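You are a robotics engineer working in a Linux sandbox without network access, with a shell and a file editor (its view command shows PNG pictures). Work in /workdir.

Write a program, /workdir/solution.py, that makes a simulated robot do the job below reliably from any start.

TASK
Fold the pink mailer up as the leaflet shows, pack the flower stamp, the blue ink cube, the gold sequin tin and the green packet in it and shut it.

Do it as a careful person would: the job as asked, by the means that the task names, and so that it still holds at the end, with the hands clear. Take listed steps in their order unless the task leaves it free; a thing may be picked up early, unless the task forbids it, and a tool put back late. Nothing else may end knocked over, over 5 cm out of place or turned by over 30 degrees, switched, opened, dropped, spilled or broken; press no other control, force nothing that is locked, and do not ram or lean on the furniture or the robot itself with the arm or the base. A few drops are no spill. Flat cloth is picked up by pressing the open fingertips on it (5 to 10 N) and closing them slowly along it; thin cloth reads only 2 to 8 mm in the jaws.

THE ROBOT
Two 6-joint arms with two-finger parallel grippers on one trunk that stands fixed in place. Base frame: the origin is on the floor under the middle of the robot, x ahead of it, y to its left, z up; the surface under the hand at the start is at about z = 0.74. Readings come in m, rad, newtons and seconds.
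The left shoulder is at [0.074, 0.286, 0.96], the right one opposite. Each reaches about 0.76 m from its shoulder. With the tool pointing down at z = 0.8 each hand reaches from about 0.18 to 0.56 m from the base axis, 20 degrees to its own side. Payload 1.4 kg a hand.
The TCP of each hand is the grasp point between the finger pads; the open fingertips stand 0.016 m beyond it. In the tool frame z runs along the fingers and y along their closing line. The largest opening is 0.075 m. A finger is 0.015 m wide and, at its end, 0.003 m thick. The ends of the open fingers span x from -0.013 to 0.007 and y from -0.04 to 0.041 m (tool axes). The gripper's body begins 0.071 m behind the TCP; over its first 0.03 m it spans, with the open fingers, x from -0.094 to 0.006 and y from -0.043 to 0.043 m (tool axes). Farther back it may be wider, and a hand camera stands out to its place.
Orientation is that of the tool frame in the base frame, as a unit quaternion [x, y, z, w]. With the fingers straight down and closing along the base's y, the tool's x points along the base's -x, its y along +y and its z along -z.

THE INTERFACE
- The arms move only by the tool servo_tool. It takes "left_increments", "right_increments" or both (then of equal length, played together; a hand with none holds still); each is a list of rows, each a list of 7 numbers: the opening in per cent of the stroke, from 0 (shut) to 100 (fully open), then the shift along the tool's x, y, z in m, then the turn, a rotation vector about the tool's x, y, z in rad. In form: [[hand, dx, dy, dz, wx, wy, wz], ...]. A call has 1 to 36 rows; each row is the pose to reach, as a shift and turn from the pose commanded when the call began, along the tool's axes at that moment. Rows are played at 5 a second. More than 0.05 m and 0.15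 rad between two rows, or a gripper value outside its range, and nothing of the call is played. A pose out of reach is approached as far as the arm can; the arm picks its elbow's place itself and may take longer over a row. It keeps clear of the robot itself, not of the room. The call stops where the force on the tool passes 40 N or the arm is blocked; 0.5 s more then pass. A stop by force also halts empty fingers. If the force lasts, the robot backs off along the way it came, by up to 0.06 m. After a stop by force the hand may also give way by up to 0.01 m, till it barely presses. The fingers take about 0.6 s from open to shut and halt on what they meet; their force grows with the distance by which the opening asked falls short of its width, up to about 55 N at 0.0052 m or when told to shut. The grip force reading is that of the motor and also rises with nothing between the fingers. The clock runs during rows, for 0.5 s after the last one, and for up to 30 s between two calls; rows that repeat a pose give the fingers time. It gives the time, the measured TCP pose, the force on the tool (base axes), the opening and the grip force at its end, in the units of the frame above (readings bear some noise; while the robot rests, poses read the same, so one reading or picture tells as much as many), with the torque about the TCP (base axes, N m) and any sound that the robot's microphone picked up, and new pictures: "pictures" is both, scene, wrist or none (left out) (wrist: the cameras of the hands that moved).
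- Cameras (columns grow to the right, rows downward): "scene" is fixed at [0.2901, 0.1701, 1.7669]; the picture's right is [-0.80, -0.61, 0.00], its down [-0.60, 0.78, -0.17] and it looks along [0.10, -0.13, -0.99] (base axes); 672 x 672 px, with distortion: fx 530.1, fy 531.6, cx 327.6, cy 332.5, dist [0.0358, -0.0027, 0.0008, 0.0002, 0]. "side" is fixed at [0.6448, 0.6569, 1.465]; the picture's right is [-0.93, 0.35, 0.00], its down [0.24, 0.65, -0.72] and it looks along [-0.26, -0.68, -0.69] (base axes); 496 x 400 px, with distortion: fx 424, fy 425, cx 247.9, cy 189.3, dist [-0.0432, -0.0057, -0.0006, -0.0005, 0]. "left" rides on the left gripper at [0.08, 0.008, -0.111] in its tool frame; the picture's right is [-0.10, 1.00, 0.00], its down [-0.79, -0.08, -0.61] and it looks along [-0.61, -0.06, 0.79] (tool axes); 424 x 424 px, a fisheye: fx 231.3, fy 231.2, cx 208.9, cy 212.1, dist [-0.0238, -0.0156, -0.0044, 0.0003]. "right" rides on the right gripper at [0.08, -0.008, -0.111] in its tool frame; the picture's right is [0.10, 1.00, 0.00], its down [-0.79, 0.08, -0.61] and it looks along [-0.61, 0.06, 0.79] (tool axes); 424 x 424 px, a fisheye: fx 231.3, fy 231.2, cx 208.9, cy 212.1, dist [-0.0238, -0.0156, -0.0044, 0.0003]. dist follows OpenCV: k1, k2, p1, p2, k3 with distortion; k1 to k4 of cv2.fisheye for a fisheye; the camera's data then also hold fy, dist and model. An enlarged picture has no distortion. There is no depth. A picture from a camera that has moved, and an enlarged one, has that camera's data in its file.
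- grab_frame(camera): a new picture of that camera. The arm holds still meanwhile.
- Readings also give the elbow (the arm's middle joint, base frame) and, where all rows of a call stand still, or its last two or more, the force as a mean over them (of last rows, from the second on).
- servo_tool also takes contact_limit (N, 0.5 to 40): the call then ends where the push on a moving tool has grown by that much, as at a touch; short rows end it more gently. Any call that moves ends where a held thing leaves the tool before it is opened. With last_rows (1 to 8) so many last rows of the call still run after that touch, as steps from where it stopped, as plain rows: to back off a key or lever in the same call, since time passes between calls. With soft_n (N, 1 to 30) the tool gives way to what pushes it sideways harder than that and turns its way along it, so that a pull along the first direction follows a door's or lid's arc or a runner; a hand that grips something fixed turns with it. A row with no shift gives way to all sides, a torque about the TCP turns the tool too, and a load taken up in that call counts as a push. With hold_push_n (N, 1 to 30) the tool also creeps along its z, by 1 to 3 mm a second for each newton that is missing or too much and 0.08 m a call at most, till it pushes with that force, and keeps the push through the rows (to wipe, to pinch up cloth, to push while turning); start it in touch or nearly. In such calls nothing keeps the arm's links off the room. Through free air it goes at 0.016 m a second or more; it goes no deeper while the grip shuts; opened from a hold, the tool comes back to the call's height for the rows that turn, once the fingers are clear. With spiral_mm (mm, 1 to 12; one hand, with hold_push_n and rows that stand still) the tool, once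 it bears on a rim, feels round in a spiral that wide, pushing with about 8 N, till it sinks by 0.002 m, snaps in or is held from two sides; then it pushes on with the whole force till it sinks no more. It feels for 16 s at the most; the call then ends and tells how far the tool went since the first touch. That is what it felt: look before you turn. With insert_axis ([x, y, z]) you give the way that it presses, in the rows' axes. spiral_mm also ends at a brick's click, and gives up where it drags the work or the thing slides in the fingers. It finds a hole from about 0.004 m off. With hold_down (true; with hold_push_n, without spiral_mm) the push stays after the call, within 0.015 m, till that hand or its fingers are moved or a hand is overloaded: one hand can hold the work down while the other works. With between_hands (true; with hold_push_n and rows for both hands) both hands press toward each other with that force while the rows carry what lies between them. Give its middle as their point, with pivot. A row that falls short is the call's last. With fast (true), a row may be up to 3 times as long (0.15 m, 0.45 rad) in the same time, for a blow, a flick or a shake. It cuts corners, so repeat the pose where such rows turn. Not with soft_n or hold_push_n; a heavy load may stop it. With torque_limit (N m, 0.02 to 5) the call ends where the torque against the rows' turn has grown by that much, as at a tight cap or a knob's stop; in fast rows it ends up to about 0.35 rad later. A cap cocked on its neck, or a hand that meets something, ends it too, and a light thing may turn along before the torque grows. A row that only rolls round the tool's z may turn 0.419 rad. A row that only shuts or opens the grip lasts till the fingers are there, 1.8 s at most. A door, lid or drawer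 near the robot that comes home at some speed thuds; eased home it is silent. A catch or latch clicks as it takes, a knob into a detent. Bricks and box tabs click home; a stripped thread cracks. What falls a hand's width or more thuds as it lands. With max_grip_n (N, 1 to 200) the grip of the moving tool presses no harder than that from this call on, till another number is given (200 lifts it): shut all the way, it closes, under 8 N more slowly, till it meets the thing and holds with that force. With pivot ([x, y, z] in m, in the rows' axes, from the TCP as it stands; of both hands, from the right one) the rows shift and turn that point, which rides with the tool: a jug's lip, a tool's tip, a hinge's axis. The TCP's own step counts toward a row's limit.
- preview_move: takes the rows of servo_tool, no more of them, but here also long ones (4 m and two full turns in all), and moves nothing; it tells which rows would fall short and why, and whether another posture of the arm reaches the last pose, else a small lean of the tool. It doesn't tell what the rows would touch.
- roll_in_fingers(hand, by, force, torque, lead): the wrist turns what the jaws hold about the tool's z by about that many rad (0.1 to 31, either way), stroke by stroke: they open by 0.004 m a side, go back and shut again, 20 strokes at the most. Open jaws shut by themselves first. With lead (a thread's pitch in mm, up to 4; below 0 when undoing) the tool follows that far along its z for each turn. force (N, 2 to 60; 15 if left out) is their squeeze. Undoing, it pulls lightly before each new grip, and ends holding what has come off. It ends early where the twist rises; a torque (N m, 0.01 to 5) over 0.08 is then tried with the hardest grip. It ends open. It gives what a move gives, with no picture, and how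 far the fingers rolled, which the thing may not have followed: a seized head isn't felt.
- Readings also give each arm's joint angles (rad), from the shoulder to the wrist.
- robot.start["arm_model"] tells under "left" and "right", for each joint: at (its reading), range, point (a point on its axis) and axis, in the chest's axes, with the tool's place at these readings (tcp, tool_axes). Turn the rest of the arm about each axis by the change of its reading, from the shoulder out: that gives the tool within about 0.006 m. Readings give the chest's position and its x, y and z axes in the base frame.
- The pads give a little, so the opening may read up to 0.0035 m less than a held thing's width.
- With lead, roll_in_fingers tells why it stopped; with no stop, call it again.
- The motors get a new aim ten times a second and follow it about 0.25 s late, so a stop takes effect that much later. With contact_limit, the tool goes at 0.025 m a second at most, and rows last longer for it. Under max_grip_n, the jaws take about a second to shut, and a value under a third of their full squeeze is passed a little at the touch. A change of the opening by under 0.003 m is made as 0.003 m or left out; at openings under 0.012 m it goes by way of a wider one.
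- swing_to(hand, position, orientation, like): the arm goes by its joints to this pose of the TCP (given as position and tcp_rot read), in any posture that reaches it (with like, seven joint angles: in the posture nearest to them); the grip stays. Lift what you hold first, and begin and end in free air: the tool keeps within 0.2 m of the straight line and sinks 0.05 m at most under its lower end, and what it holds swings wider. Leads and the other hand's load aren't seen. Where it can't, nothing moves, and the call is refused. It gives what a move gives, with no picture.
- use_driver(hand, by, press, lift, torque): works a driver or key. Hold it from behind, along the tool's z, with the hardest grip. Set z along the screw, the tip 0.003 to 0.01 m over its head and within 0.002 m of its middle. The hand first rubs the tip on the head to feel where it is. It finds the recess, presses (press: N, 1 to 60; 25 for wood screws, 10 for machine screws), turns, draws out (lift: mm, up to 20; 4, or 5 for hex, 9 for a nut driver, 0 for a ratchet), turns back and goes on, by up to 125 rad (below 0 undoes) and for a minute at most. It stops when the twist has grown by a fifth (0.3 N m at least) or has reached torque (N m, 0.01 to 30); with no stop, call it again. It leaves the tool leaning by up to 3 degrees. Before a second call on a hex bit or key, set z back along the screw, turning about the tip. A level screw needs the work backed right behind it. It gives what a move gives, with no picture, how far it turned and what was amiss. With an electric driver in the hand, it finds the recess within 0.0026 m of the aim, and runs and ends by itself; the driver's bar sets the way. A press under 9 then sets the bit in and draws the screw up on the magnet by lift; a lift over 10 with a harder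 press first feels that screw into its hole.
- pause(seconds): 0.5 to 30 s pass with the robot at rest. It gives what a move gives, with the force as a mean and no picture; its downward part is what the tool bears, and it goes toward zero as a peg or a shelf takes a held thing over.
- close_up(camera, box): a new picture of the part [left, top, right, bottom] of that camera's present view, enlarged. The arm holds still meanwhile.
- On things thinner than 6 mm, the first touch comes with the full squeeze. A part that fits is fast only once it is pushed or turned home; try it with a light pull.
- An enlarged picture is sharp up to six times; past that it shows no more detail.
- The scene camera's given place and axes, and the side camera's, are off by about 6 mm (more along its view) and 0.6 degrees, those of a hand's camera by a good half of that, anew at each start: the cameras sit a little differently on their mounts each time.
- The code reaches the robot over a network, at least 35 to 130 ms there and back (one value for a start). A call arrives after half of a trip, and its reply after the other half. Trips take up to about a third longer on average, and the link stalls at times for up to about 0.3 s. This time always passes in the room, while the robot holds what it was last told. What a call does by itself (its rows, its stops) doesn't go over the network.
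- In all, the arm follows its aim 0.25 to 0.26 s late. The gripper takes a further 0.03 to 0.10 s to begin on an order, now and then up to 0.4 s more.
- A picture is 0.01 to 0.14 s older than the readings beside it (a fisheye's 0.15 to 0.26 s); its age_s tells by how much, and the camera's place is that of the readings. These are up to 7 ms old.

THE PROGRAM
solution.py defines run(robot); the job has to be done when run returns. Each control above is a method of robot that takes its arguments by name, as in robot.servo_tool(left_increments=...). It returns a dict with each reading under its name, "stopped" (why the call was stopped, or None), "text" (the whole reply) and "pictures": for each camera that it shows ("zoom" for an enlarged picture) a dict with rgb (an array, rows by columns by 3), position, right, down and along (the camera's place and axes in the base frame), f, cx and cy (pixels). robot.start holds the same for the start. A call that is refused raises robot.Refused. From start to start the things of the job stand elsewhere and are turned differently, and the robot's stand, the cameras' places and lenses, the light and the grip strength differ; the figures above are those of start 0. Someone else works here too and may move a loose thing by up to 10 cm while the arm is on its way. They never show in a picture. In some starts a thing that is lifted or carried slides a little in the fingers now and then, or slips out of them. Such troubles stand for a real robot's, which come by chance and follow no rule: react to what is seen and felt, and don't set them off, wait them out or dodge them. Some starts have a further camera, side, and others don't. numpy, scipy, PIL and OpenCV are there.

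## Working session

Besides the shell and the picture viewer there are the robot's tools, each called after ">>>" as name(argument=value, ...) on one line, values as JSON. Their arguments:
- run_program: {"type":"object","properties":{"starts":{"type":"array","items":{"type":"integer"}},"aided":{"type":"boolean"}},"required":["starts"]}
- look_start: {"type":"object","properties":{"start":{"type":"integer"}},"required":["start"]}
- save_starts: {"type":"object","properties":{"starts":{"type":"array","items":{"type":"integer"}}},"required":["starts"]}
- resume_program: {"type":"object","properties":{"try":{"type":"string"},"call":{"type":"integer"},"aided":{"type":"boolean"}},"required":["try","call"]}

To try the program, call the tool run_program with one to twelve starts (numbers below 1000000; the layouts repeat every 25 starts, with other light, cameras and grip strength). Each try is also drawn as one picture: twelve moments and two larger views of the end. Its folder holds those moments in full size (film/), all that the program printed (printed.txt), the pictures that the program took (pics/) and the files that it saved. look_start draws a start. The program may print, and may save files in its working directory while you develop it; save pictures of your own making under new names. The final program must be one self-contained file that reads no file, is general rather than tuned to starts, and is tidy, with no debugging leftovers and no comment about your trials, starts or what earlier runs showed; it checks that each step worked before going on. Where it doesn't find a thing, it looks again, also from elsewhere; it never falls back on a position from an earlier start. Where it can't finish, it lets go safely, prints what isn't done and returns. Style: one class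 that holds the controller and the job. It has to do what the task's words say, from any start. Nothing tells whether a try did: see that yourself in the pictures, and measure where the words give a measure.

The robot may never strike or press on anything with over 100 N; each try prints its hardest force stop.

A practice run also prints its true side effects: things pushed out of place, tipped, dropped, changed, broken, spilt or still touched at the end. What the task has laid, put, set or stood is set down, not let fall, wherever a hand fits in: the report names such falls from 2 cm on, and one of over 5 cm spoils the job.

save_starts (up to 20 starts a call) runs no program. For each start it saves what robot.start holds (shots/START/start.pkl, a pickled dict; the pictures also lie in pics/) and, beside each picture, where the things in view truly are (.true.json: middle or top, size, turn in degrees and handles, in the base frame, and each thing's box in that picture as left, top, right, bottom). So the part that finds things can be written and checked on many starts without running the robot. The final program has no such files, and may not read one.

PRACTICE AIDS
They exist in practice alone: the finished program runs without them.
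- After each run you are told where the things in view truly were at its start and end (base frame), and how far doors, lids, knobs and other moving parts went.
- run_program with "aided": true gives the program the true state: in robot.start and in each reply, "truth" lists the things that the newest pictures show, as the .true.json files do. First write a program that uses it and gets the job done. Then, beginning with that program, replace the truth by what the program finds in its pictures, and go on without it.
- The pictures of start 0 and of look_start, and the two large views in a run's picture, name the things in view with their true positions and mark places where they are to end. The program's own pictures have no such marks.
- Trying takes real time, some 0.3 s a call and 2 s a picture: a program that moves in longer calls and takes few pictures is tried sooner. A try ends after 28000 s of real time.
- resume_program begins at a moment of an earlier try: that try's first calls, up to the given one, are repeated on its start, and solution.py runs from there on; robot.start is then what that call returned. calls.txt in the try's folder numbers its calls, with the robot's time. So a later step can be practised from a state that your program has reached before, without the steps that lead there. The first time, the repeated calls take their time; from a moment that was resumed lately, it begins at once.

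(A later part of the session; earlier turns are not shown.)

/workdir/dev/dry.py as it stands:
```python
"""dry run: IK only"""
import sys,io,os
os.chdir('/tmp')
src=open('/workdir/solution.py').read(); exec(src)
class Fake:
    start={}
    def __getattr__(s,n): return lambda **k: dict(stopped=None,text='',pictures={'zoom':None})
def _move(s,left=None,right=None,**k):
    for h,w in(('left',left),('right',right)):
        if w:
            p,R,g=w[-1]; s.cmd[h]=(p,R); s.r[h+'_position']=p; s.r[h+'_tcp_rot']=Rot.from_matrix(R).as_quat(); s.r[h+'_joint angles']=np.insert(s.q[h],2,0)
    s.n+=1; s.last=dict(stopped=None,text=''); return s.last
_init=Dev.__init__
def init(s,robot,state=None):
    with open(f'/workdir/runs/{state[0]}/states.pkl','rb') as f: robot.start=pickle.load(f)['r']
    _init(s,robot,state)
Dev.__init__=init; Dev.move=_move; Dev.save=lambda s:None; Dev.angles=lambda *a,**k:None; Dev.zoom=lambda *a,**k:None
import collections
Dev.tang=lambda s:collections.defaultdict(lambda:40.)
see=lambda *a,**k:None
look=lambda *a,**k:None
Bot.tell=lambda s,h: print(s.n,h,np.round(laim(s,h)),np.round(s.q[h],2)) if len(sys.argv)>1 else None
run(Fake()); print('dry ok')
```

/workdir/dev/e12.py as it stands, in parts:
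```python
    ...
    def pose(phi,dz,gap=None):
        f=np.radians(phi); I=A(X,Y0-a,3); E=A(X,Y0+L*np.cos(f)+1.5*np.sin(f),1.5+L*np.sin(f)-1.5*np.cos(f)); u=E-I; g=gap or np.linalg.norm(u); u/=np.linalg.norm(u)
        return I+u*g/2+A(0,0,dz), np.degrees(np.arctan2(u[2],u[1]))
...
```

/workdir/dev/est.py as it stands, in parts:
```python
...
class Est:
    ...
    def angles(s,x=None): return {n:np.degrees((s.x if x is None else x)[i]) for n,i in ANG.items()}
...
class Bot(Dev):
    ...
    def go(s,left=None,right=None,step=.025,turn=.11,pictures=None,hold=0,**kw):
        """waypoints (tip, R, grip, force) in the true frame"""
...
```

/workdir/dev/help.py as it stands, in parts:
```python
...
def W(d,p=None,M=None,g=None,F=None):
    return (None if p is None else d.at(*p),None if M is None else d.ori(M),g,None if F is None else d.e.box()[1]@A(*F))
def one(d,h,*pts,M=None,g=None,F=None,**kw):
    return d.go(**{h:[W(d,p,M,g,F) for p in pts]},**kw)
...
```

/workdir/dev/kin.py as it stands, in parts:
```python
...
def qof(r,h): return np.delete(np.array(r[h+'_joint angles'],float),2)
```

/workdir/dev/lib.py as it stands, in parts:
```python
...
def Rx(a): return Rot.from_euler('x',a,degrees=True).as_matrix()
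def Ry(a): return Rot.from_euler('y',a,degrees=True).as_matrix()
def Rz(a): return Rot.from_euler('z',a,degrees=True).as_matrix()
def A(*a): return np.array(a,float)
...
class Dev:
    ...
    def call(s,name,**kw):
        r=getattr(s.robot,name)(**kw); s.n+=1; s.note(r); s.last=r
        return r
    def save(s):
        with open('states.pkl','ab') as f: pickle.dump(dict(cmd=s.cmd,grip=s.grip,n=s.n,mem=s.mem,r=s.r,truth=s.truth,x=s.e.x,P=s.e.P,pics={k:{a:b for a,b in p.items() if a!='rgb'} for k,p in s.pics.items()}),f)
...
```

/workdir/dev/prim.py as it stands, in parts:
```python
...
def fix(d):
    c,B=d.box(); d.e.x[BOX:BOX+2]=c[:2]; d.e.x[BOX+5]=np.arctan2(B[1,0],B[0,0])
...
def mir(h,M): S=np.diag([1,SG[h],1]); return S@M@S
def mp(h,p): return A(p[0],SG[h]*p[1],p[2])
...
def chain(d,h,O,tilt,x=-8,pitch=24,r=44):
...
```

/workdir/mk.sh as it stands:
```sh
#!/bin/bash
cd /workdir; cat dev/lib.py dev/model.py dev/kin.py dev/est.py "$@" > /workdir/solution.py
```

View /workdir/v/a.png

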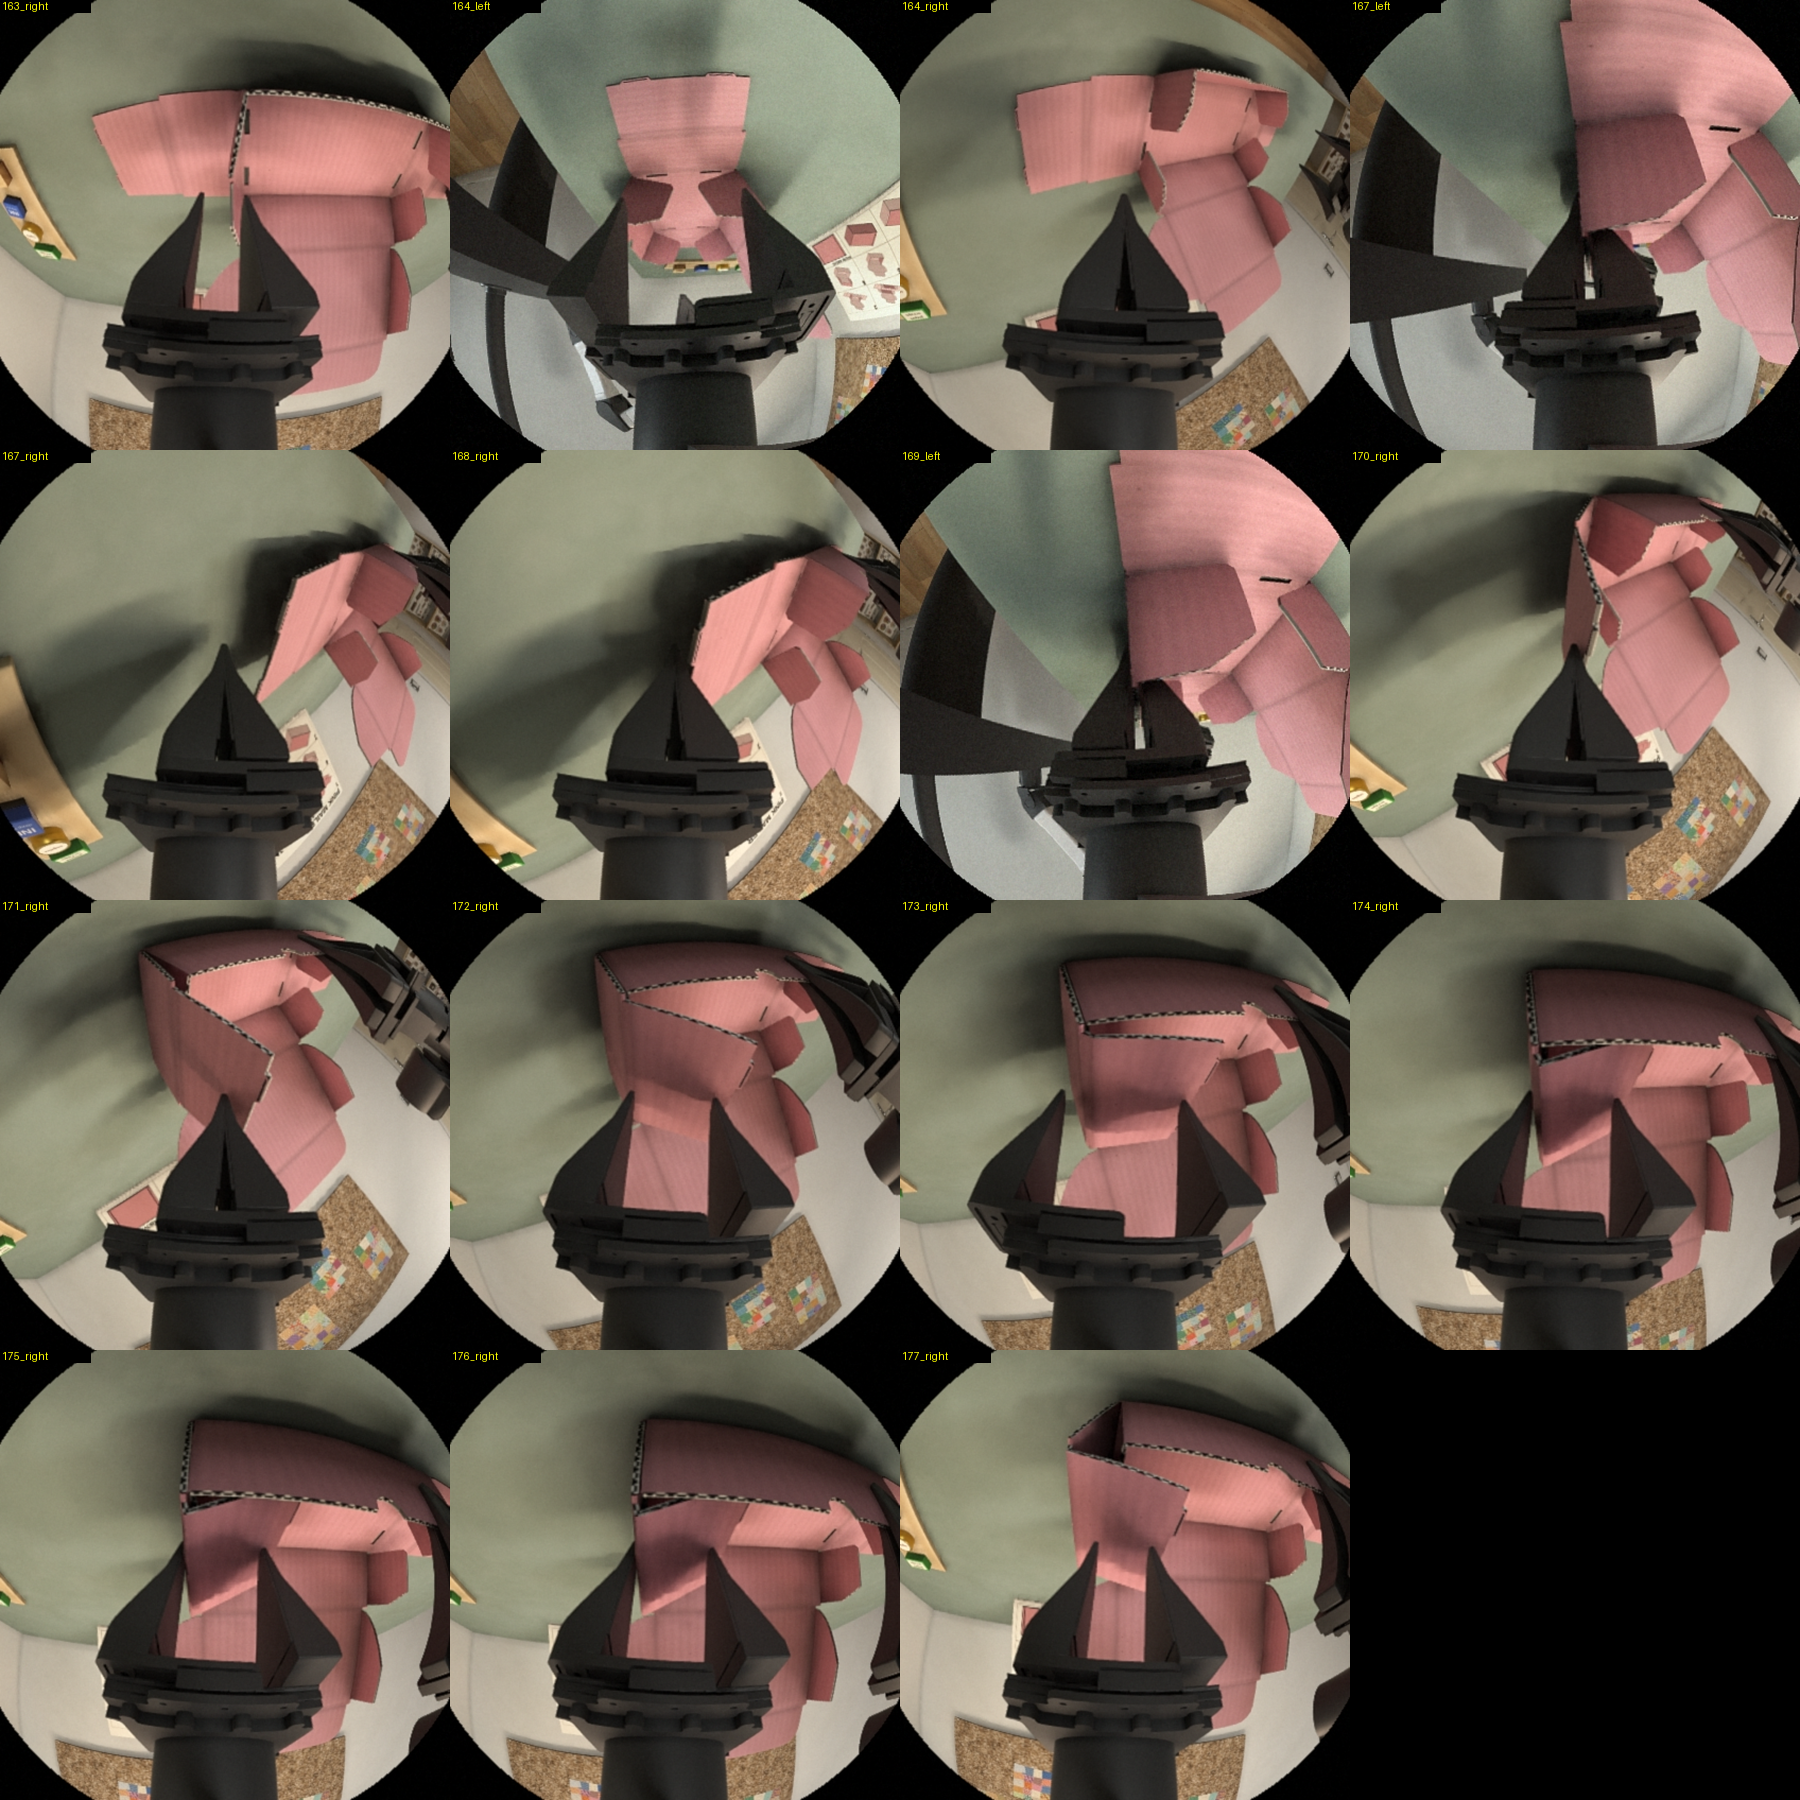

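```bash
cd /workdir; cat > dev/e30.py <<'EOF'
def run(robot):
    d=Bot(robot,('044_start12',119)); O='front back fearR'; h='right'; end=-1
    d.cmd['left']=d.pose('left'); d.q['left']=qof(d.r,'left'); d.force['left']=np.zeros(3)
    d.go(left=[W(d,F=(0,0,-12))],pictures='both'); fix(d)
    def w(a,gap,r=44,z=26,lean=82):
        p=A(end*(61.5+z/np.tan(np.radians(lean))),94.8,z)+Rz(end*a)@A(0,r,0)
        return W(d,mp(h,p),mir(h,Rz(90-a)@Ry(-18)),gap/.75)
    d.go(right=[w(80,30,z=95),w(80,30,lean=70),w(80,10)])
    for wait,n in((0,1),(28,1),(0,3)):
        for k in range(n):
            d.go(right=[w(a,10) for a in np.linspace(80,148,6)[1:]],pictures='wrist',turn=.13); d.angles(O)
            if wait: d.call('pause',seconds=wait)
            d.go(right=[w(140,19)]+[w(a,19) for a in np.linspace(140,90,5)[1:]]+[w(80,40,lean=72)],pictures='wrist',turn=.13,hold=3); d.angles(O)
    d.save()
EOF
./mk.sh dev/help.py dev/prim.py dev/e30.py; python3 dev/dry.py
```

```text
dry ok
```

>>> resume_program(try="044_start12", call=119, aided=true)

```text
start 12: the program ran to its end; ended at 339 s after 13 calls; force stops 0; side effects: swap box left inner is still touched; swap box right front ear is still touched; picture: runs/047_start12/film.png
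truly, at the start (base frame, m): pink mailer middle [0.445, 0.045, 0.741], turned -89.0 degrees; flower stamp middle [0.395, -0.292, 0.757], turned -95.0 degrees; pink mailer inside top [0.449, 0.045, 0.743], turned -89.0 degrees; blue ink cube middle [0.467, -0.305, 0.757], turned -109.0 degrees; gold sequin tin middle [0.54, -0.319, 0.757], turned -101.0 degrees; green packet middle [0.611, -0.332, 0.757], turned -97.0 degrees; pink mailer front wall middle [0.353, 0.043, 0.741], turned to 0.0 degrees (shut 90.0, open 0.0); pink mailer right front ear middle [0.357, -0.08, 0.741], turned to -0.0 degrees (shut 90.0, open 0.0); pink mailer left front ear middle [0.351, 0.165, 0.741], turned to -0.0 degrees (shut 90.0, open 0.0); pink mailer right outer wall middle [0.449, -0.085, 0.741], turned to 0.0 degrees (shut 90.0, open 0.0); pink mailer left outer wall middle [0.442, 0.175, 0.741], turned to 0.0 degrees (shut 90.0, open 0.0); swap goods board middle [0.503, -0.312, 0.744], turned -101.0 degrees; pink mailer right inner wall middle [0.45, -0.154, 0.741], turned to 0.0 degrees (shut 90.0, open 0.0); pink mailer right wall top middle [0.449, -0.12, 0.741], turned to 0.0 degrees (shut 90.0, open 0.0); pink mailer left wall top middle [0.441, 0.21, 0.741], turned to 0.0 degrees (shut 90.0, open 0.0); pink mailer left inner wall middle [0.441, 0.244, 0.741], turned to 0.0 degrees (shut 90.0, open 0.0)
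truly, at the end (base frame, m): pink mailer middle [0.381, 0.125, 0.743], turned -87.0 degrees; flower stamp middle [0.395, -0.292, 0.757], turned -95.0 degrees; pink mailer inside top [0.385, 0.125, 0.744], turned -87.0 degrees; blue ink cube middle [0.467, -0.305, 0.757], turned -109.0 degrees; gold sequin tin middle [0.54, -0.319, 0.757], turned -101.0 degrees; green packet middle [0.611, -0.332, 0.757], turned -97.0 degrees; pink mailer left inner wall middle [0.371, 0.324, 0.741], turned to 1.1 degrees (shut 90.0, open 0.0); pink mailer right front ear middle [0.333, 0.014, 0.779], turned to 62.4 degrees (shut 90.0, open 0.0); pink mailer left wall top middle [0.373, 0.289, 0.742], turned to 1.5 degrees (shut 90.0, open 0.0); pink mailer right outer wall middle [0.387, -0.005, 0.742], turned to 0.8 degrees (shut 90.0, open 0.0); pink mailer right back ear middle [0.436, 0.026, 0.78], turned to 77.8 degrees (shut 90.0, open 0.0); pink mailer left outer wall middle [0.374, 0.255, 0.743], turned to -3.4 degrees (shut 90.0, open 0.0); pink mailer right wall top middle [0.389, -0.04, 0.742], turned to 1.0 degrees (shut 90.0, open 0.0); pink mailer right inner wall middle [0.39, -0.074, 0.743], turned to 1.1 degrees (shut 90.0, open 0.0); pink mailer front wall middle [0.306, 0.121, 0.771], turned to 64.0 degrees (shut 90.0, open 0.0); pink mailer left back ear middle [0.426, 0.227, 0.783], turned to 77.9 degrees (shut 90.0, open 0.0)
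truly, parts that move: pink mailer front wall turns from 90 (shut) to 0 (open) degrees: 0 at the start, 0 to 74.1 on the way, 64 at the end; pink mailer right front ear turns from 90 (shut) to 0 (open) degrees: -0 at the start, -0 to 137.7 on the way, 62.4 at the end; pink mailer left front ear turns from 90 (shut) to 0 (open) degrees: -0 at the start, -0 to 79.4 on the way, 79.2 at the end; pink mailer right outer wall turns from 90 (shut) to 0 (open) degrees: 0 at the start, -1.6 to 1.9 on the way, 0.8 at the end; pink mailer left outer wall turns from 90 (shut) to 0 (open) degrees: 0 at the start, -15.2 to 0.4 on the way, -3.4 at the end; pink mailer right inner wall turns from 90 (shut) to 0 (open) degrees: 0 at the start, 0 to 1.2 on the way, 1.1 at the end; pink mailer right wall top turns from 90 (shut) to 0 (open) degrees: 0 at the start, 0 to 1.4 on the way, 1 at the end; pink mailer left wall top turns from 90 (shut) to 0 (open) degrees: 0 at the start, 0 to 4.9 on the way, 1.5 at the end
#120 t=277.2 l tip=[ -2.8 209.9   1.1] err=[-0.9  2.  -2.2] rot=0.4 F=[ 3.9  1.7 15.6] gap=74.5
#121 t=278.8 r tip=[ -21.5 -101.4   26.8] err=[0.4 1.1 0.8] rot=0.6 F=[-1.3 -1.9 -0.7] gap=10.1
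#122 t=282.1 r tip=[-32.4 -51.7  26.3] err=[9.5 5.8 0.3] rot=3.1 F=[ 0.3  2.6 -2.7] gap=9.5
   ang: front=74.1 back=64.7 fearR=137.7 | [0.397, 0.128, 0.75] 4.0 3
#123 t=285.7 r tip=[ -26.7 -101.3   25.5] err=[-0.   1.1 -0.5] rot=0.6 F=[-0.1  0.5 -0. ] gap=40.0
   ang: front=65.5 back=64.7* fearR=79.0 | [0.397, 0.126, 0.742] 4.0 0
STOPPED stopped in row 10 (right hand): the held thing left the tool; the commanded pose is now the measured one
#124 t=288.6 r tip=[-27.3 -61.6  26.1] err=[ 0.2 -0.2  0.2] rot=0.1 F=[ 1.8  2.4 -1. ] gap=9.8
   ang: front=67.7 back=64.6 fearR=129.0 | [0.398, 0.125, 0.748] 5.0 3
#126 t=320.5 r tip=[ -30.  -100.8   24.5] err=[-3.4  1.7 -1.5] rot=1.6 F=[-0.   1.4  0.2] gap=39.8
   ang: front=64.8 back=64.3* fearR=79.1 | [0.386, 0.125, 0.743] 4.0 1
STOPPED stopped in row 10 (right hand): the held thing left the tool; the commanded pose is now the measured one
#127 t=323.4 r tip=[-42.9 -55.6  26.3] err=[-0.4 -0.6 -0.7] rot=0.2 F=[-2.  -1.1  0.5] gap=10.1
   ang: front=66.1 back=64.3 fearR=79.5 | [0.383, 0.125, 0.743] 3.0 1
#128 t=327.0 r tip=[ -26.9 -101.6   24.5] err=[-0.3  0.8 -1.5] rot=0.5 F=[ 0.7  1.5 -1.3] gap=39.5
   ang: front=64.3 back=64.3* fearR=60.9 | [0.381, 0.125, 0.743] 3.0 1
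#129 t=329.6 r tip=[-41.5 -57.5  27.9] err=[ 0.4 -0.   1.9] rot=0.3 F=[-0.5 -0.7  0.1] gap=9.5
   ang: front=64.2 back=64.3 fearR=62.6 | [0.381, 0.125, 0.743] 3.0 1
#130 t=333.2 r tip=[ -26.4 -102.2   24.5] err=[ 0.3  0.2 -1.5] rot=0.2 F=[-0.6  0.7  0.4] gap=39.5
   ang: front=64.1 back=64.3* fearR=61.3 | [0.381, 0.125, 0.743] 3.0 1
#131 t=335.8 r tip=[-42.  -57.4  25.4] err=[-0.2  0.  -0.6] rot=0.1 F=[-0.6 -1.9 -0.1] gap=10.1
   ang: front=64.1 back=64.3 fearR=62.6 | [0.381, 0.125, 0.743] 3.0 1
#132 t=339.4 r tip=[ -27.2 -100.4   26. ] err=[-0.5  2.   0. ] rot=0.3 F=[-0.1  0.3 -0.3] gap=40.0
   ang: front=64.0 back=64.3* fearR=62.4 | [0.381, 0.125, 0.743] 3.0 1
```

```bash
cd /workdir; cat > dev/e31.py <<'EOF'
def run(robot):
    d=Bot(robot,('046_start12',122)); O='front back lid fearR bearR outerR topR innerR outerL'; h='right'
    M=mir('left',Rz(-90)@Ry(-35))
    def tilt(a,F=0,h='left',y=50,z=32):
        T=Rx(-a); p=A(0,98.2,0)+T@(A(-62.6,y,z)-A(0,98.2,0))
        return W(d,mp(h,p),mir(h,T)@M,None,(0,0,-F))
    d.off[h]=A(0,0,.016)
    one(d,h,(60,-190,130),(135,-165,120),(130,-75,115),M=Rx(50)@Ry(-5))
    one(d,h,(45,-75,115),step=.015,pictures='wrist'); d.angles(O)
    one(d,h,(100,-75,115),(100,-175,115),(-8,-230,110),step=.015,pictures='both'); d.angles(O)
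    chain(d,'right',O,tilt)
    d.save()
EOF
./mk.sh dev/help.py dev/prim.py dev/e31.py; python3 dev/dry.py; head -5 runs/046_start12/printed.txt; cat runs/046_start12/calls.txt | tail -16
```

```text
0.0
dry ok
#120 t=277.8 l tip=[ -1.3 210.   87.9] err=[-1.3 -2.  -2.1] rot=0.1 F=[ 0.3  0.2 -0.8] gap=74.8
#120 t=277.8 r tip=[ -18.5 -179.9  119. ] err=[ 1.5  0.1 -1. ] rot=0.5 F=[0.9 0.9 0.1] gap=0.0
   look [(437, 259), (419, 333), (469, 316)] [0.3983 0.1299 0.74  ] 3.03
#121 t=280.7 l tip=[-75.8  52.   29.6] err=[-0.1  2.  -2.4] rot=0.8 F=[-0.6  0.2 -0.4] gap=44.8
#122 t=283.6 l tip=[-59.7  50.7  29.2] err=[ 2.9  0.7 -2.8] rot=0.6 F=[-0.7 -0.7  1.9] gap=2.5
118 272.6 s pause
119 275.9 s servo_tool
120 277.8 s servo_tool
121 280.7 s servo_tool
122 283.6 s servo_tool
123 285.6 s servo_tool
124 287.1 s servo_tool
125 288.9 s servo_tool
126 291.5 s servo_tool
127 294.1 s servo_tool
128 295.9 s servo_tool
129 297.5 s servo_tool
130 299.1 s servo_tool
131 300.6 s servo_tool
132 317.0 s servo_tool
133 324.1 s servo_tool
```

>>> resume_program(try="046_start12", call=122, aided=true)

```text
start 12: the program ran to its end; ended at 316 s after 14 calls; force stops 0; side effects: swap box front is still touched; swap box right inner is still touched; picture: runs/048_start12/film.png
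truly, at the start (base frame, m): pink mailer middle [0.445, 0.045, 0.741], turned -89.0 degrees; flower stamp middle [0.395, -0.292, 0.757], turned -95.0 degrees; pink mailer inside top [0.449, 0.045, 0.743], turned -89.0 degrees; blue ink cube middle [0.467, -0.305, 0.757], turned -109.0 degrees; gold sequin tin middle [0.54, -0.319, 0.757], turned -101.0 degrees; green packet middle [0.611, -0.332, 0.757], turned -97.0 degrees; pink mailer front wall middle [0.353, 0.043, 0.741], turned to 0.0 degrees (shut 90.0, open 0.0); pink mailer right front ear middle [0.357, -0.08, 0.741], turned to -0.0 degrees (shut 90.0, open 0.0); pink mailer left front ear middle [0.351, 0.165, 0.741], turned to -0.0 degrees (shut 90.0, open 0.0); pink mailer right outer wall middle [0.449, -0.085, 0.741], turned to 0.0 degrees (shut 90.0, open 0.0); pink mailer left outer wall middle [0.442, 0.175, 0.741], turned to 0.0 degrees (shut 90.0, open 0.0); swap goods board middle [0.503, -0.312, 0.744], turned -101.0 degrees; pink mailer right inner wall middle [0.45, -0.154, 0.741], turned to 0.0 degrees (shut 90.0, open 0.0); pink mailer right wall top middle [0.449, -0.12, 0.741], turned to 0.0 degrees (shut 90.0, open 0.0); pink mailer left wall top middle [0.441, 0.21, 0.741], turned to 0.0 degrees (shut 90.0, open 0.0); pink mailer left inner wall middle [0.441, 0.244, 0.741], turned to 0.0 degrees (shut 90.0, open 0.0)
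truly, at the end (base frame, m): pink mailer middle [0.396, 0.123, 0.748], turned -87.0 degrees; flower stamp middle [0.395, -0.292, 0.757], turned -95.0 degrees; pink mailer inside top [0.4, 0.124, 0.75], turned -87.0 degrees; blue ink cube middle [0.467, -0.305, 0.757], turned -109.0 degrees; gold sequin tin middle [0.54, -0.319, 0.757], turned -101.0 degrees; green packet middle [0.611, -0.332, 0.757], turned -97.0 degrees; pink mailer right inner wall middle [0.4, 0.038, 0.829], turned to 68.5 degrees (shut 90.0, open 0.0); pink mailer right wall top middle [0.401, 0.008, 0.819], turned to 24.8 degrees (shut 90.0, open 0.0); pink mailer left front ear middle [0.357, 0.223, 0.772], turned to 79.2 degrees (shut 90.0, open 0.0); pink mailer front wall middle [0.334, 0.123, 0.779], turned to 89.4 degrees (shut 90.0, open 0.0); pink mailer right outer wall middle [0.401, 0.016, 0.785], turned to 69.3 degrees (shut 90.0, open 0.0); pink mailer right front ear middle [0.366, 0.028, 0.785], turned to 88.0 degrees (shut 90.0, open 0.0); pink mailer right back ear middle [0.446, 0.029, 0.792], turned to 81.3 degrees (shut 90.0, open 0.0); pink mailer left outer wall middle [0.39, 0.253, 0.741], turned to 3.9 degrees (shut 90.0, open 0.0); pink mailer left back ear middle [0.437, 0.228, 0.779], turned to 77.9 degrees (shut 90.0, open 0.0); pink mailer right lid wing middle [0.503, 0.026, 0.872], turned to 1.4 degrees (shut 90.0, open 0.0)
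truly, parts that move: pink mailer front wall turns from 90 (shut) to 0 (open) degrees: 0 at the start, 0 to 91.3 on the way, 89.4 at the end; pink mailer right front ear turns from 90 (shut) to 0 (open) degrees: -0 at the start, -0 to 90 on the way, 88 at the end; pink mailer left front ear turns from 90 (shut) to 0 (open) degrees: -0 at the start, -0 to 79.4 on the way, 79.2 at the end; pink mailer right outer wall turns from 90 (shut) to 0 (open) degrees: 0 at the start, -4 to 90.4 on the way, 69.3 at the end; pink mailer left outer wall turns from 90 (shut) to 0 (open) degrees: 0 at the start, 0 to 6.8 on the way, 3.9 at the end; pink mailer right inner wall turns from 90 (shut) to 0 (open) degrees: 0 at the start, 0 to 110.3 on the way, 68.5 at the end; pink mailer right wall top turns from 90 (shut) to 0 (open) degrees: 0 at the start, 0 to 48.1 on the way, 24.8 at the end; pink mailer left wall top turns from 90 (shut) to 0 (open) degrees: 0 at the start, 0 to 0.1 on the way, 0.1 at the end
6 lid=6.6* outerL=6.8 fearR=78.7* bearR=78.1* outerR=-4.0 topR=1.1 innerR=0.9 | [0.398, 0.13, 0.754] 3.0 7
#127 t=296.0 r tip=[  -6.8 -213.7    8.6] err=[ 1.2  0.3 -0.4] rot=0.8 F=[ 0.1 -1.   0.4] gap=0.0
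#128 t=298.0 l tip=[-64.8  52.9  28. ] err=[-2.2  2.9 -4. ] rot=1.0 F=[-1.5  3.1  9.9] gap=2.5
   ang: front=89.4 back=72.6* lid=6.6* outerL=0.7 fearR=78.7 bearR=78.1 outerR=8.4 topR=4.2 innerR=3.7 | [0.396, 0.13, 0.741] 3.0 0
#129 t=300.6 r tip=[  -6.5 -174.    85.3] err=[ 1.5 -0.3 -2.8] rot=0.6 F=[ 2.5 -0.3 -2.1] gap=0.0
   ang: front=88.9 back=72.6* lid=6.6* outerL=0.7 fearR=84.7 bearR=78.1 outerR=40.7 topR=10.4 innerR=8.5 | [0.396, 0.13, 0.742] 3.0 0
#130 t=303.4 r tip=[  -6.6 -102.   115.7] err=[1.4 0.2 0.2] rot=0.6 F=[-0.4 -1.  -0.2] gap=0.0
   ang: front=89.1 back=72.6* lid=6.6* outerL=0.7 fearR=89.0 bearR=86.7 outerR=82.9 topR=8.5 innerR=6.7 | [0.396, 0.13, 0.741] 3.0 0
#131 t=305.2 r tip=[ -5.1 -80.9  95.7] err=[2.9 2.9 5. ] rot=1.7 F=[-0.2 -2.3  3.1] gap=47.0
   ang: front=89.1 back=72.6* lid=6.6* outerL=0.7 fearR=90.0 bearR=94.2 outerR=90.4 topR=31.6 innerR=14.3 | [0.396, 0.13, 0.741] 3.0 0
#132 t=307.0 r tip=[ -3.3 -75.4  65.4] err=[4.8 6.4 5.3] rot=2.4 F=[0.1 0.3 2.4] gap=70.6
   ang: front=89.1 back=72.6* lid=6.6* outerL=0.7 fearR=89.9 bearR=97.8 outerR=90.4 topR=48.1 innerR=35.8 | [0.396, 0.13, 0.741] 3.0 0
STOPPED stopped in row 5 (right hand): the held thing left the tool; the commanded pose is now the measured one
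#133 t=309.1 r tip=[ -3.1 -75.2  47.9] err=[-0.1  0.1  0.1] rot=0.2 F=[-1.  -2.3  5.1] gap=45.4
   ang: front=89.2 back=69.9 lid=6.6* outerL=0.7 fearR=90.0 bearR=92.0 outerR=90.4 topR=21.0 innerR=96.3 | [0.396, 0.13, 0.741] 3.0 0
#134 t=311.1 r tip=[ -4.5 -79.8  37.2] err=[ 3.5  9.4 14.7] rot=2.3 F=[-6.  -6.7 27.8] gap=38.1
   ang: front=89.1 back=70.5 lid=6.6* outerL=0.7 fearR=90.0 bearR=90.3 outerR=90.4 topR=16.5 innerR=110.3 | [0.396, 0.131, 0.741] 3.0 0
#135 t=313.1 r tip=[ -2.7 -82.   38.2] err=[ 5.4 12.8 14.2] rot=3.2 F=[-6.2 -4.5 28.1] gap=37.8
   ang: front=89.1 back=71.3 lid=6.6* outerL=0.7 fearR=89.6 bearR=89.5 outerR=89.8 topR=17.7 innerR=109.5 | [0.396, 0.131, 0.741] 3.0 0
53.2
STOPPED stopped in row 6 (right hand): the held thing left the tool; the commanded pose is now the measured one
#136 t=315.5 r tip=[ -7.9 -95.4  95.8] err=[-0.5 -0.1 -0.5] rot=0.1 F=[ 0.5 -0.  -0.2] gap=30.2
   ang: front=89.4 back=71.3* lid=6.6* outerL=3.9 fearR=88.0 bearR=81.3 outerR=69.3 topR=24.8 innerR=68.5 | [0.396, 0.123, 0.748] 3.0 4
```

```bash
cd /workdir; cut -c1-170 runs/032_start12/printed.txt | tail -32; cut -c1-170 runs/040_start12/printed.txt | head -30; cut -c1-170 runs/041_start12/printed.txt | head -20
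```

```text
#21 t=42.5 r tip=[139.9 -56.1 -14. ] err=[-10.   -6.1 -16. ] rot=2.3 F=[-3.  -1.1 27.5] gap=74.8
#22 t=43.4 l tip=[-132.5   34.6   29.2] err=[-3.2 -0.4 -2.3] rot=0.5 F=[0.  0.3 0.6] gap=40.9
#23 t=44.2 l tip=[-132.3   35.5    8.4] err=[-3.   0.5 -1.1] rot=0.4 F=[-0.1 -0.3  1.2] gap=40.9
#24 t=45.6 l tip=[-131.3   36.4    0.2] err=[-3.4  1.4  3.2] rot=0.8 F=[-3.  -1.5 27.8] gap=40.9
#25 t=47.0 l tip=[-126.7   36.1    1.3] err=[-2.4  1.1  4.3] rot=1.1 F=[-15.7   0.5  21.5] gap=42.0
#26 t=52.8 l tip=[-113.1   36.3   49.8] err=[-18.9   1.3  -8.4] rot=4.4 F=[-9.   1.5  1.2] gap=41.7
   ang: front=2.6 back=7.2 lid=5.2 | [0.399, 0.118, 0.76] 6.0 12
#27 t=54.5 l tip=[-134.9   34.7   50.3] err=[-0.5 -0.3 -4.1] rot=0.7 F=[ 0.4 -0.6 -0.3] gap=40.9
   ang: front=0.6 back=-0.2 lid=0.2 wingL=0.3 | [0.397, 0.118, 0.742] 6.0 0
#28 t=55.9 l tip=[-142.5   34.9    2.2] err=[-1.3 -0.1 -1.8] rot=0.1 F=[-0.3  0.1  4.5] gap=40.9
#29 t=57.1 l tip=[-140.9   35.9    1.6] err=[-15.7   0.9  -2.4] rot=3.4 F=[-8.  -2.1 13.3] gap=41.2
#30 t=61.5 l tip=[-51.9  33.8  43.9] err=[-0.3 -1.3 -3.3] rot=0.4 F=[ 0.5 -0.1  0.4] gap=40.9
   ang: front=0.9 back=-0.3 lid=0.2 wingL=0.3* | [0.4, 0.122, 0.742] 4.0 0
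#31 t=64.5 l tip=[-129.6   34.4   47. ] err=[-0.3 -0.6 -5.1] rot=0.5 F=[0.3 0.7 0.4] gap=40.9
   ang: front=0.9 back=-0.3 lid=0.2 wingL=0.3* | [0.4, 0.122, 0.742] 4.0 0
   posture left 3
#32 t=68.7 l tip=[150.2 150.8  84.5] err=[ 0.2  0.8 -5.5] rot=0.5 F=[-2.5 -0.3  0.8] gap=40.9
#33 t=70.9 l tip=[191.5 145.3  27.8] err=[-0.5 -0.2 -3.7] rot=0.2 F=[ 2.6  0.  -0.4] gap=40.9
#34 t=71.7 l tip=[192.1 144.8   6.6] err=[ 0.1 -0.7 -2.9] rot=0.2 F=[-1.7  0.7  0.5] gap=40.9
#35 t=73.0 l tip=[191.8 143.3  -2. ] err=[-0.1 -0.7  1. ] rot=0.1 F=[1.6 0.6 6.8] gap=40.9
#36 t=74.4 l tip=[191.7 132.2  -1.3] err=[-0.3 -8.3  1.7] rot=0.7 F=[0.9 9.  6.8] gap=41.7
#37 t=80.2 l tip=[190.6 116.8  39.1] err=[ -1.4   1.6 -10.6] rot=0.9 F=[0.3 6.1 3.2] gap=41.4
   ang: front=0.9* back=-0.3 lid=0.2 wingL=48.6 | [0.4, 0.122, 0.742] 4.0 0
#38 t=82.0 l tip=[189.9 152.9  42.9] err=[-2.1 -0.5 -4.6] rot=0.5 F=[ 0.9 -0.3 -0.3] gap=40.9
   ang: front=0.9* back=-0.3 lid=0.2 wingL=20.3 | [0.4, 0.122, 0.742] 4.0 0
   posture left 2
#39 t=83.8 l tip=[190.7 146.6   5.4] err=[-1.2 -0.7 -1.2] rot=0.4 F=[0.3 0.2 0.4] gap=40.9
#40 t=85.0 l tip=[190.4 131.6   3.3] err=[-1.6  0.2 -3.3] rot=0.2 F=[ 4.4  0.5 -0.2] gap=40.9
#41 t=90.4 l tip=[190.2  53.8   6.2] err=[-1.8  3.  -3. ] rot=1.0 F=[-0.1  1.1  1.4] gap=40.9
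   ang: front=0.9* back=-0.3 lid=0.2 wingL=171.2 | [0.4, 0.122, 0.742] 4.0 0
#43 t=96.9 l tip=[192.7 112.9  72.7] err=[ 0.7 -0.5 -3.3] rot=0.4 F=[ 1.   0.9 -0. ] gap=40.9
   ang: front=0.9* back=-0.3 lid=0.2 wingL=99.0 | [0.4, 0.122, 0.742] 4.0 0
#46 t=102.9 l tip=[191.  109.4 107.7] err=[ 1.  -0.6 -2.3] rot=0.2 F=[-3.7  0.5 -0.6] gap=35.0
#47 t=105.5 r tip=[-95.6 -13.5   9.9] err=[-0.6  1.5 -1.1] rot=0.3 F=[0.3 1.2 0.6] gap=37.0
#48 t=107.1 r tip=[-97.4 -16.8  -0.7] err=[-2.4 -1.8 -3.7] rot=0.5 F=[-0.7 -1.7 22.4] gap=37.0
#49 t=108.7 l tip=[192.2  81.   29.6] err=[ 0.2 -2.  -0.4] rot=0.3 F=[ 1.1  0.3 -0.1] gap=35.0
#50 t=111.0 l tip=[191.9  86.   28.2] err=[-0.1  1.  -1.8] rot=0.4 F=[3.2 0.1 0.8] gap=2.2
   ang: front=0.1 back=-0.2 lid=0.2 outerL=0.0* wingL=90.8 outerR=0.0 | [0.4, 0.121, 0.742] 4.0 0
59.5
#51 t=114.0 l tip=[122.   86.2 174.5] err=[ 4.9  1.2 -0.9] rot=1.2 F=[ 2.3 -0.5 -1. ] gap=2.8
   ang: front=34.1 back=5.1 lid=-0.9 outerL=0.0* wingL=90.6 outerR=1.6 | [0.389, 0.121, 0.776] 4.0 34
#52 t=117.0 l tip=[-23.2  86.2 250. ] err=[4.6 1.2 1.5] rot=1.6 F=[2.2 0.6 1.2] gap=2.8
   ang: front=71.8 back=4.7 lid=-0.8 outerL=0.0* wingL=92.1 outerR=1.8 | [0.358, 0.118, 0.8] 4.0 72
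#54 t=122.6 l tip=[ 87.1  85.5 189.7] err=[7.8 0.5 5.9] rot=2.9 F=[0.7 0.1 3. ] gap=2.8
   ang: front=36.1 back=9.6 lid=14.1 outerL=0.0* wingL=91.6 outerR=1.7 | [0.388, 0.121, 0.778] 4.0 36
#55 t=124.4 l tip=[103.7  84.8 154.9] err=[19.9 -0.2 15.3] rot=5.6 F=[4.7 1.5 4.2] gap=2.8
   ang: front=23.4 back=10.4 lid=29.8 outerL=0.0* wingL=91.6 outerR=2.3 | [0.395, 0.121, 0.766] 4.0 24
#56 t=126.2 l tip=[ 22.8  84.2 147.4] err=[14.3 -0.8 16.8] rot=5.5 F=[ 5.1 -0.6  3.7] gap=2.8
   ang: front=32.5 back=11.6 lid=74.0 outerL=2.8 wingL=92.6 outerR=2.3* | [0.39, 0.121, 0.775] 4.0 33
#58 t=130.5 l tip=[110.   87.4 121.5] err=[-7.1  2.4 -7.9] rot=1.5 F=[-3.2  1.2  0.2] gap=2.8
   ang: front=15.0 back=1.5 lid=50.5 outerL=2.7 wingL=90.8 outerR=2.8 | [0.398, 0.121, 0.757] 4.0 15
#59 t=132.1 r tip=[-94.4 -11.8  33.6] err=[ 0.7  3.3 -4.4] rot=0.2 F=[-0.2 -0.9 -1.5] gap=37.0
#60 t=133.5 l tip=[113.9  85.9 123.5] err=[-3.2  0.9 -5.8] rot=0.8 F=[-1.3 -0.2  0.3] gap=44.8
   ang: front=27.8 back=-1.4 lid=32.5 outerL=0.1 wingL=90.8 outerR=0.1 | [0.402, 0.122, 0.742] 4.0 0
#54 t=121.8 l tip=[128.3  86.8 161.1] err=[-2.   1.8 -4.7] rot=0.7 F=[-1.4  1.6 -0.3] gap=2.8
#55 t=123.4 r tip=[-96.4 -13.   48.9] err=[-1.4  2.  -4.1] rot=0.4 F=[ 1.9  0.8 -0.1] gap=37.0
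#56 t=126.2 l tip=[184.   85.7  46.1] err=[-2.7  0.7 -1.8] rot=0.4 F=[-1.7 -0.7  1.1] gap=2.8
#56 t=126.2 r tip=[-39.7 -59.1  68.7] err=[ 0.3  0.9 -1.3] rot=0.2 F=[-1.4 -0.6  0.2] gap=75.0
   ang: front=28.9 back=4.4 lid=7.1 outerL=0.0* wingL=90.4 outerR=0.6 | [0.4, 0.12, 0.742] 4.0 0
   posture right 0
#57 t=127.3 r tip=[-20.4 -46.3  11.1] err=[ 1.6 -1.3  0.1] rot=0.3 F=[ 1.5  1.  -0.6] gap=75.0
#58 t=128.9 r tip=[-24.5 -46.7  -0.3] err=[-2.5 -1.7 -3.3] rot=0.4 F=[-1.4 -2.5 16. ] gap=74.8
#59 t=129.9 r tip=[-26.3 -47.8  -1.7] err=[-4.3 -2.8 -4.7] rot=0.7 F=[ 0.  -1.3 21.8] gap=74.8
   ang: front=28.9 back=4.7 lid=6.6 outerL=0.0* wingL=90.4 outerR=0.6 | [0.4, 0.12, 0.741] 4.0 0
#60 t=134.1 l tip=[ 22.   84.6 129.2] err=[ 0.4 -0.4 -1.8] rot=0.6 F=[ 4.6 -1.2 -3.9] gap=2.8
   ang: front=28.9 back=92.0 lid=0.9 outerL=0.0* wingL=90.9 outerR=0.6 | [0.4, 0.12, 0.742] 4.0 0
#62 t=138.4 l tip=[116.7  86.7 119.2] err=[-2.7  1.7 -2.6] rot=0.2 F=[-2.1  0.8  0.9] gap=2.8
#63 t=139.8 l tip=[117.3  86.3 118.7] err=[-2.1  1.3 -3.1] rot=0.3 F=[-0.6  0.2 -0.1] gap=37.8
   ang: front=28.9 back=41.9 lid=-0.1 outerL=0.0* wingL=90.5 outerR=0.6 | [0.4, 0.12, 0.741] 4.0 0
#64 t=141.6 r tip=[-21.2 -46.4  51. ] err=[ 0.8 -1.3 -2. ] rot=0.3 F=[-0.5 -0.6 -1.4] gap=75.0
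#65 t=144.2 l tip=[ 89.2 190.2 146.8] err=[-0.8  0.2 -3.2] rot=0.5 F=[-2.6 -0.2  0.4] gap=0.0
#65 t=144.2 r tip=[  -8.2 -184.8   66.9] err=[ 1.8  0.2 -3.1] rot=0.3 F=[-1.9  0.  -0.2] gap=75.0
   ang: front=28.9* back=41.9* lid=-0.1* outerL=0.0* wingL=90.5 outerR=0.6 | [0.4, 0.12, 0.741] 4.0 0
   look [(372, 325), (441, 239), (488, 354)] [0.3994 0.1197 0.74  ] 3.92
```

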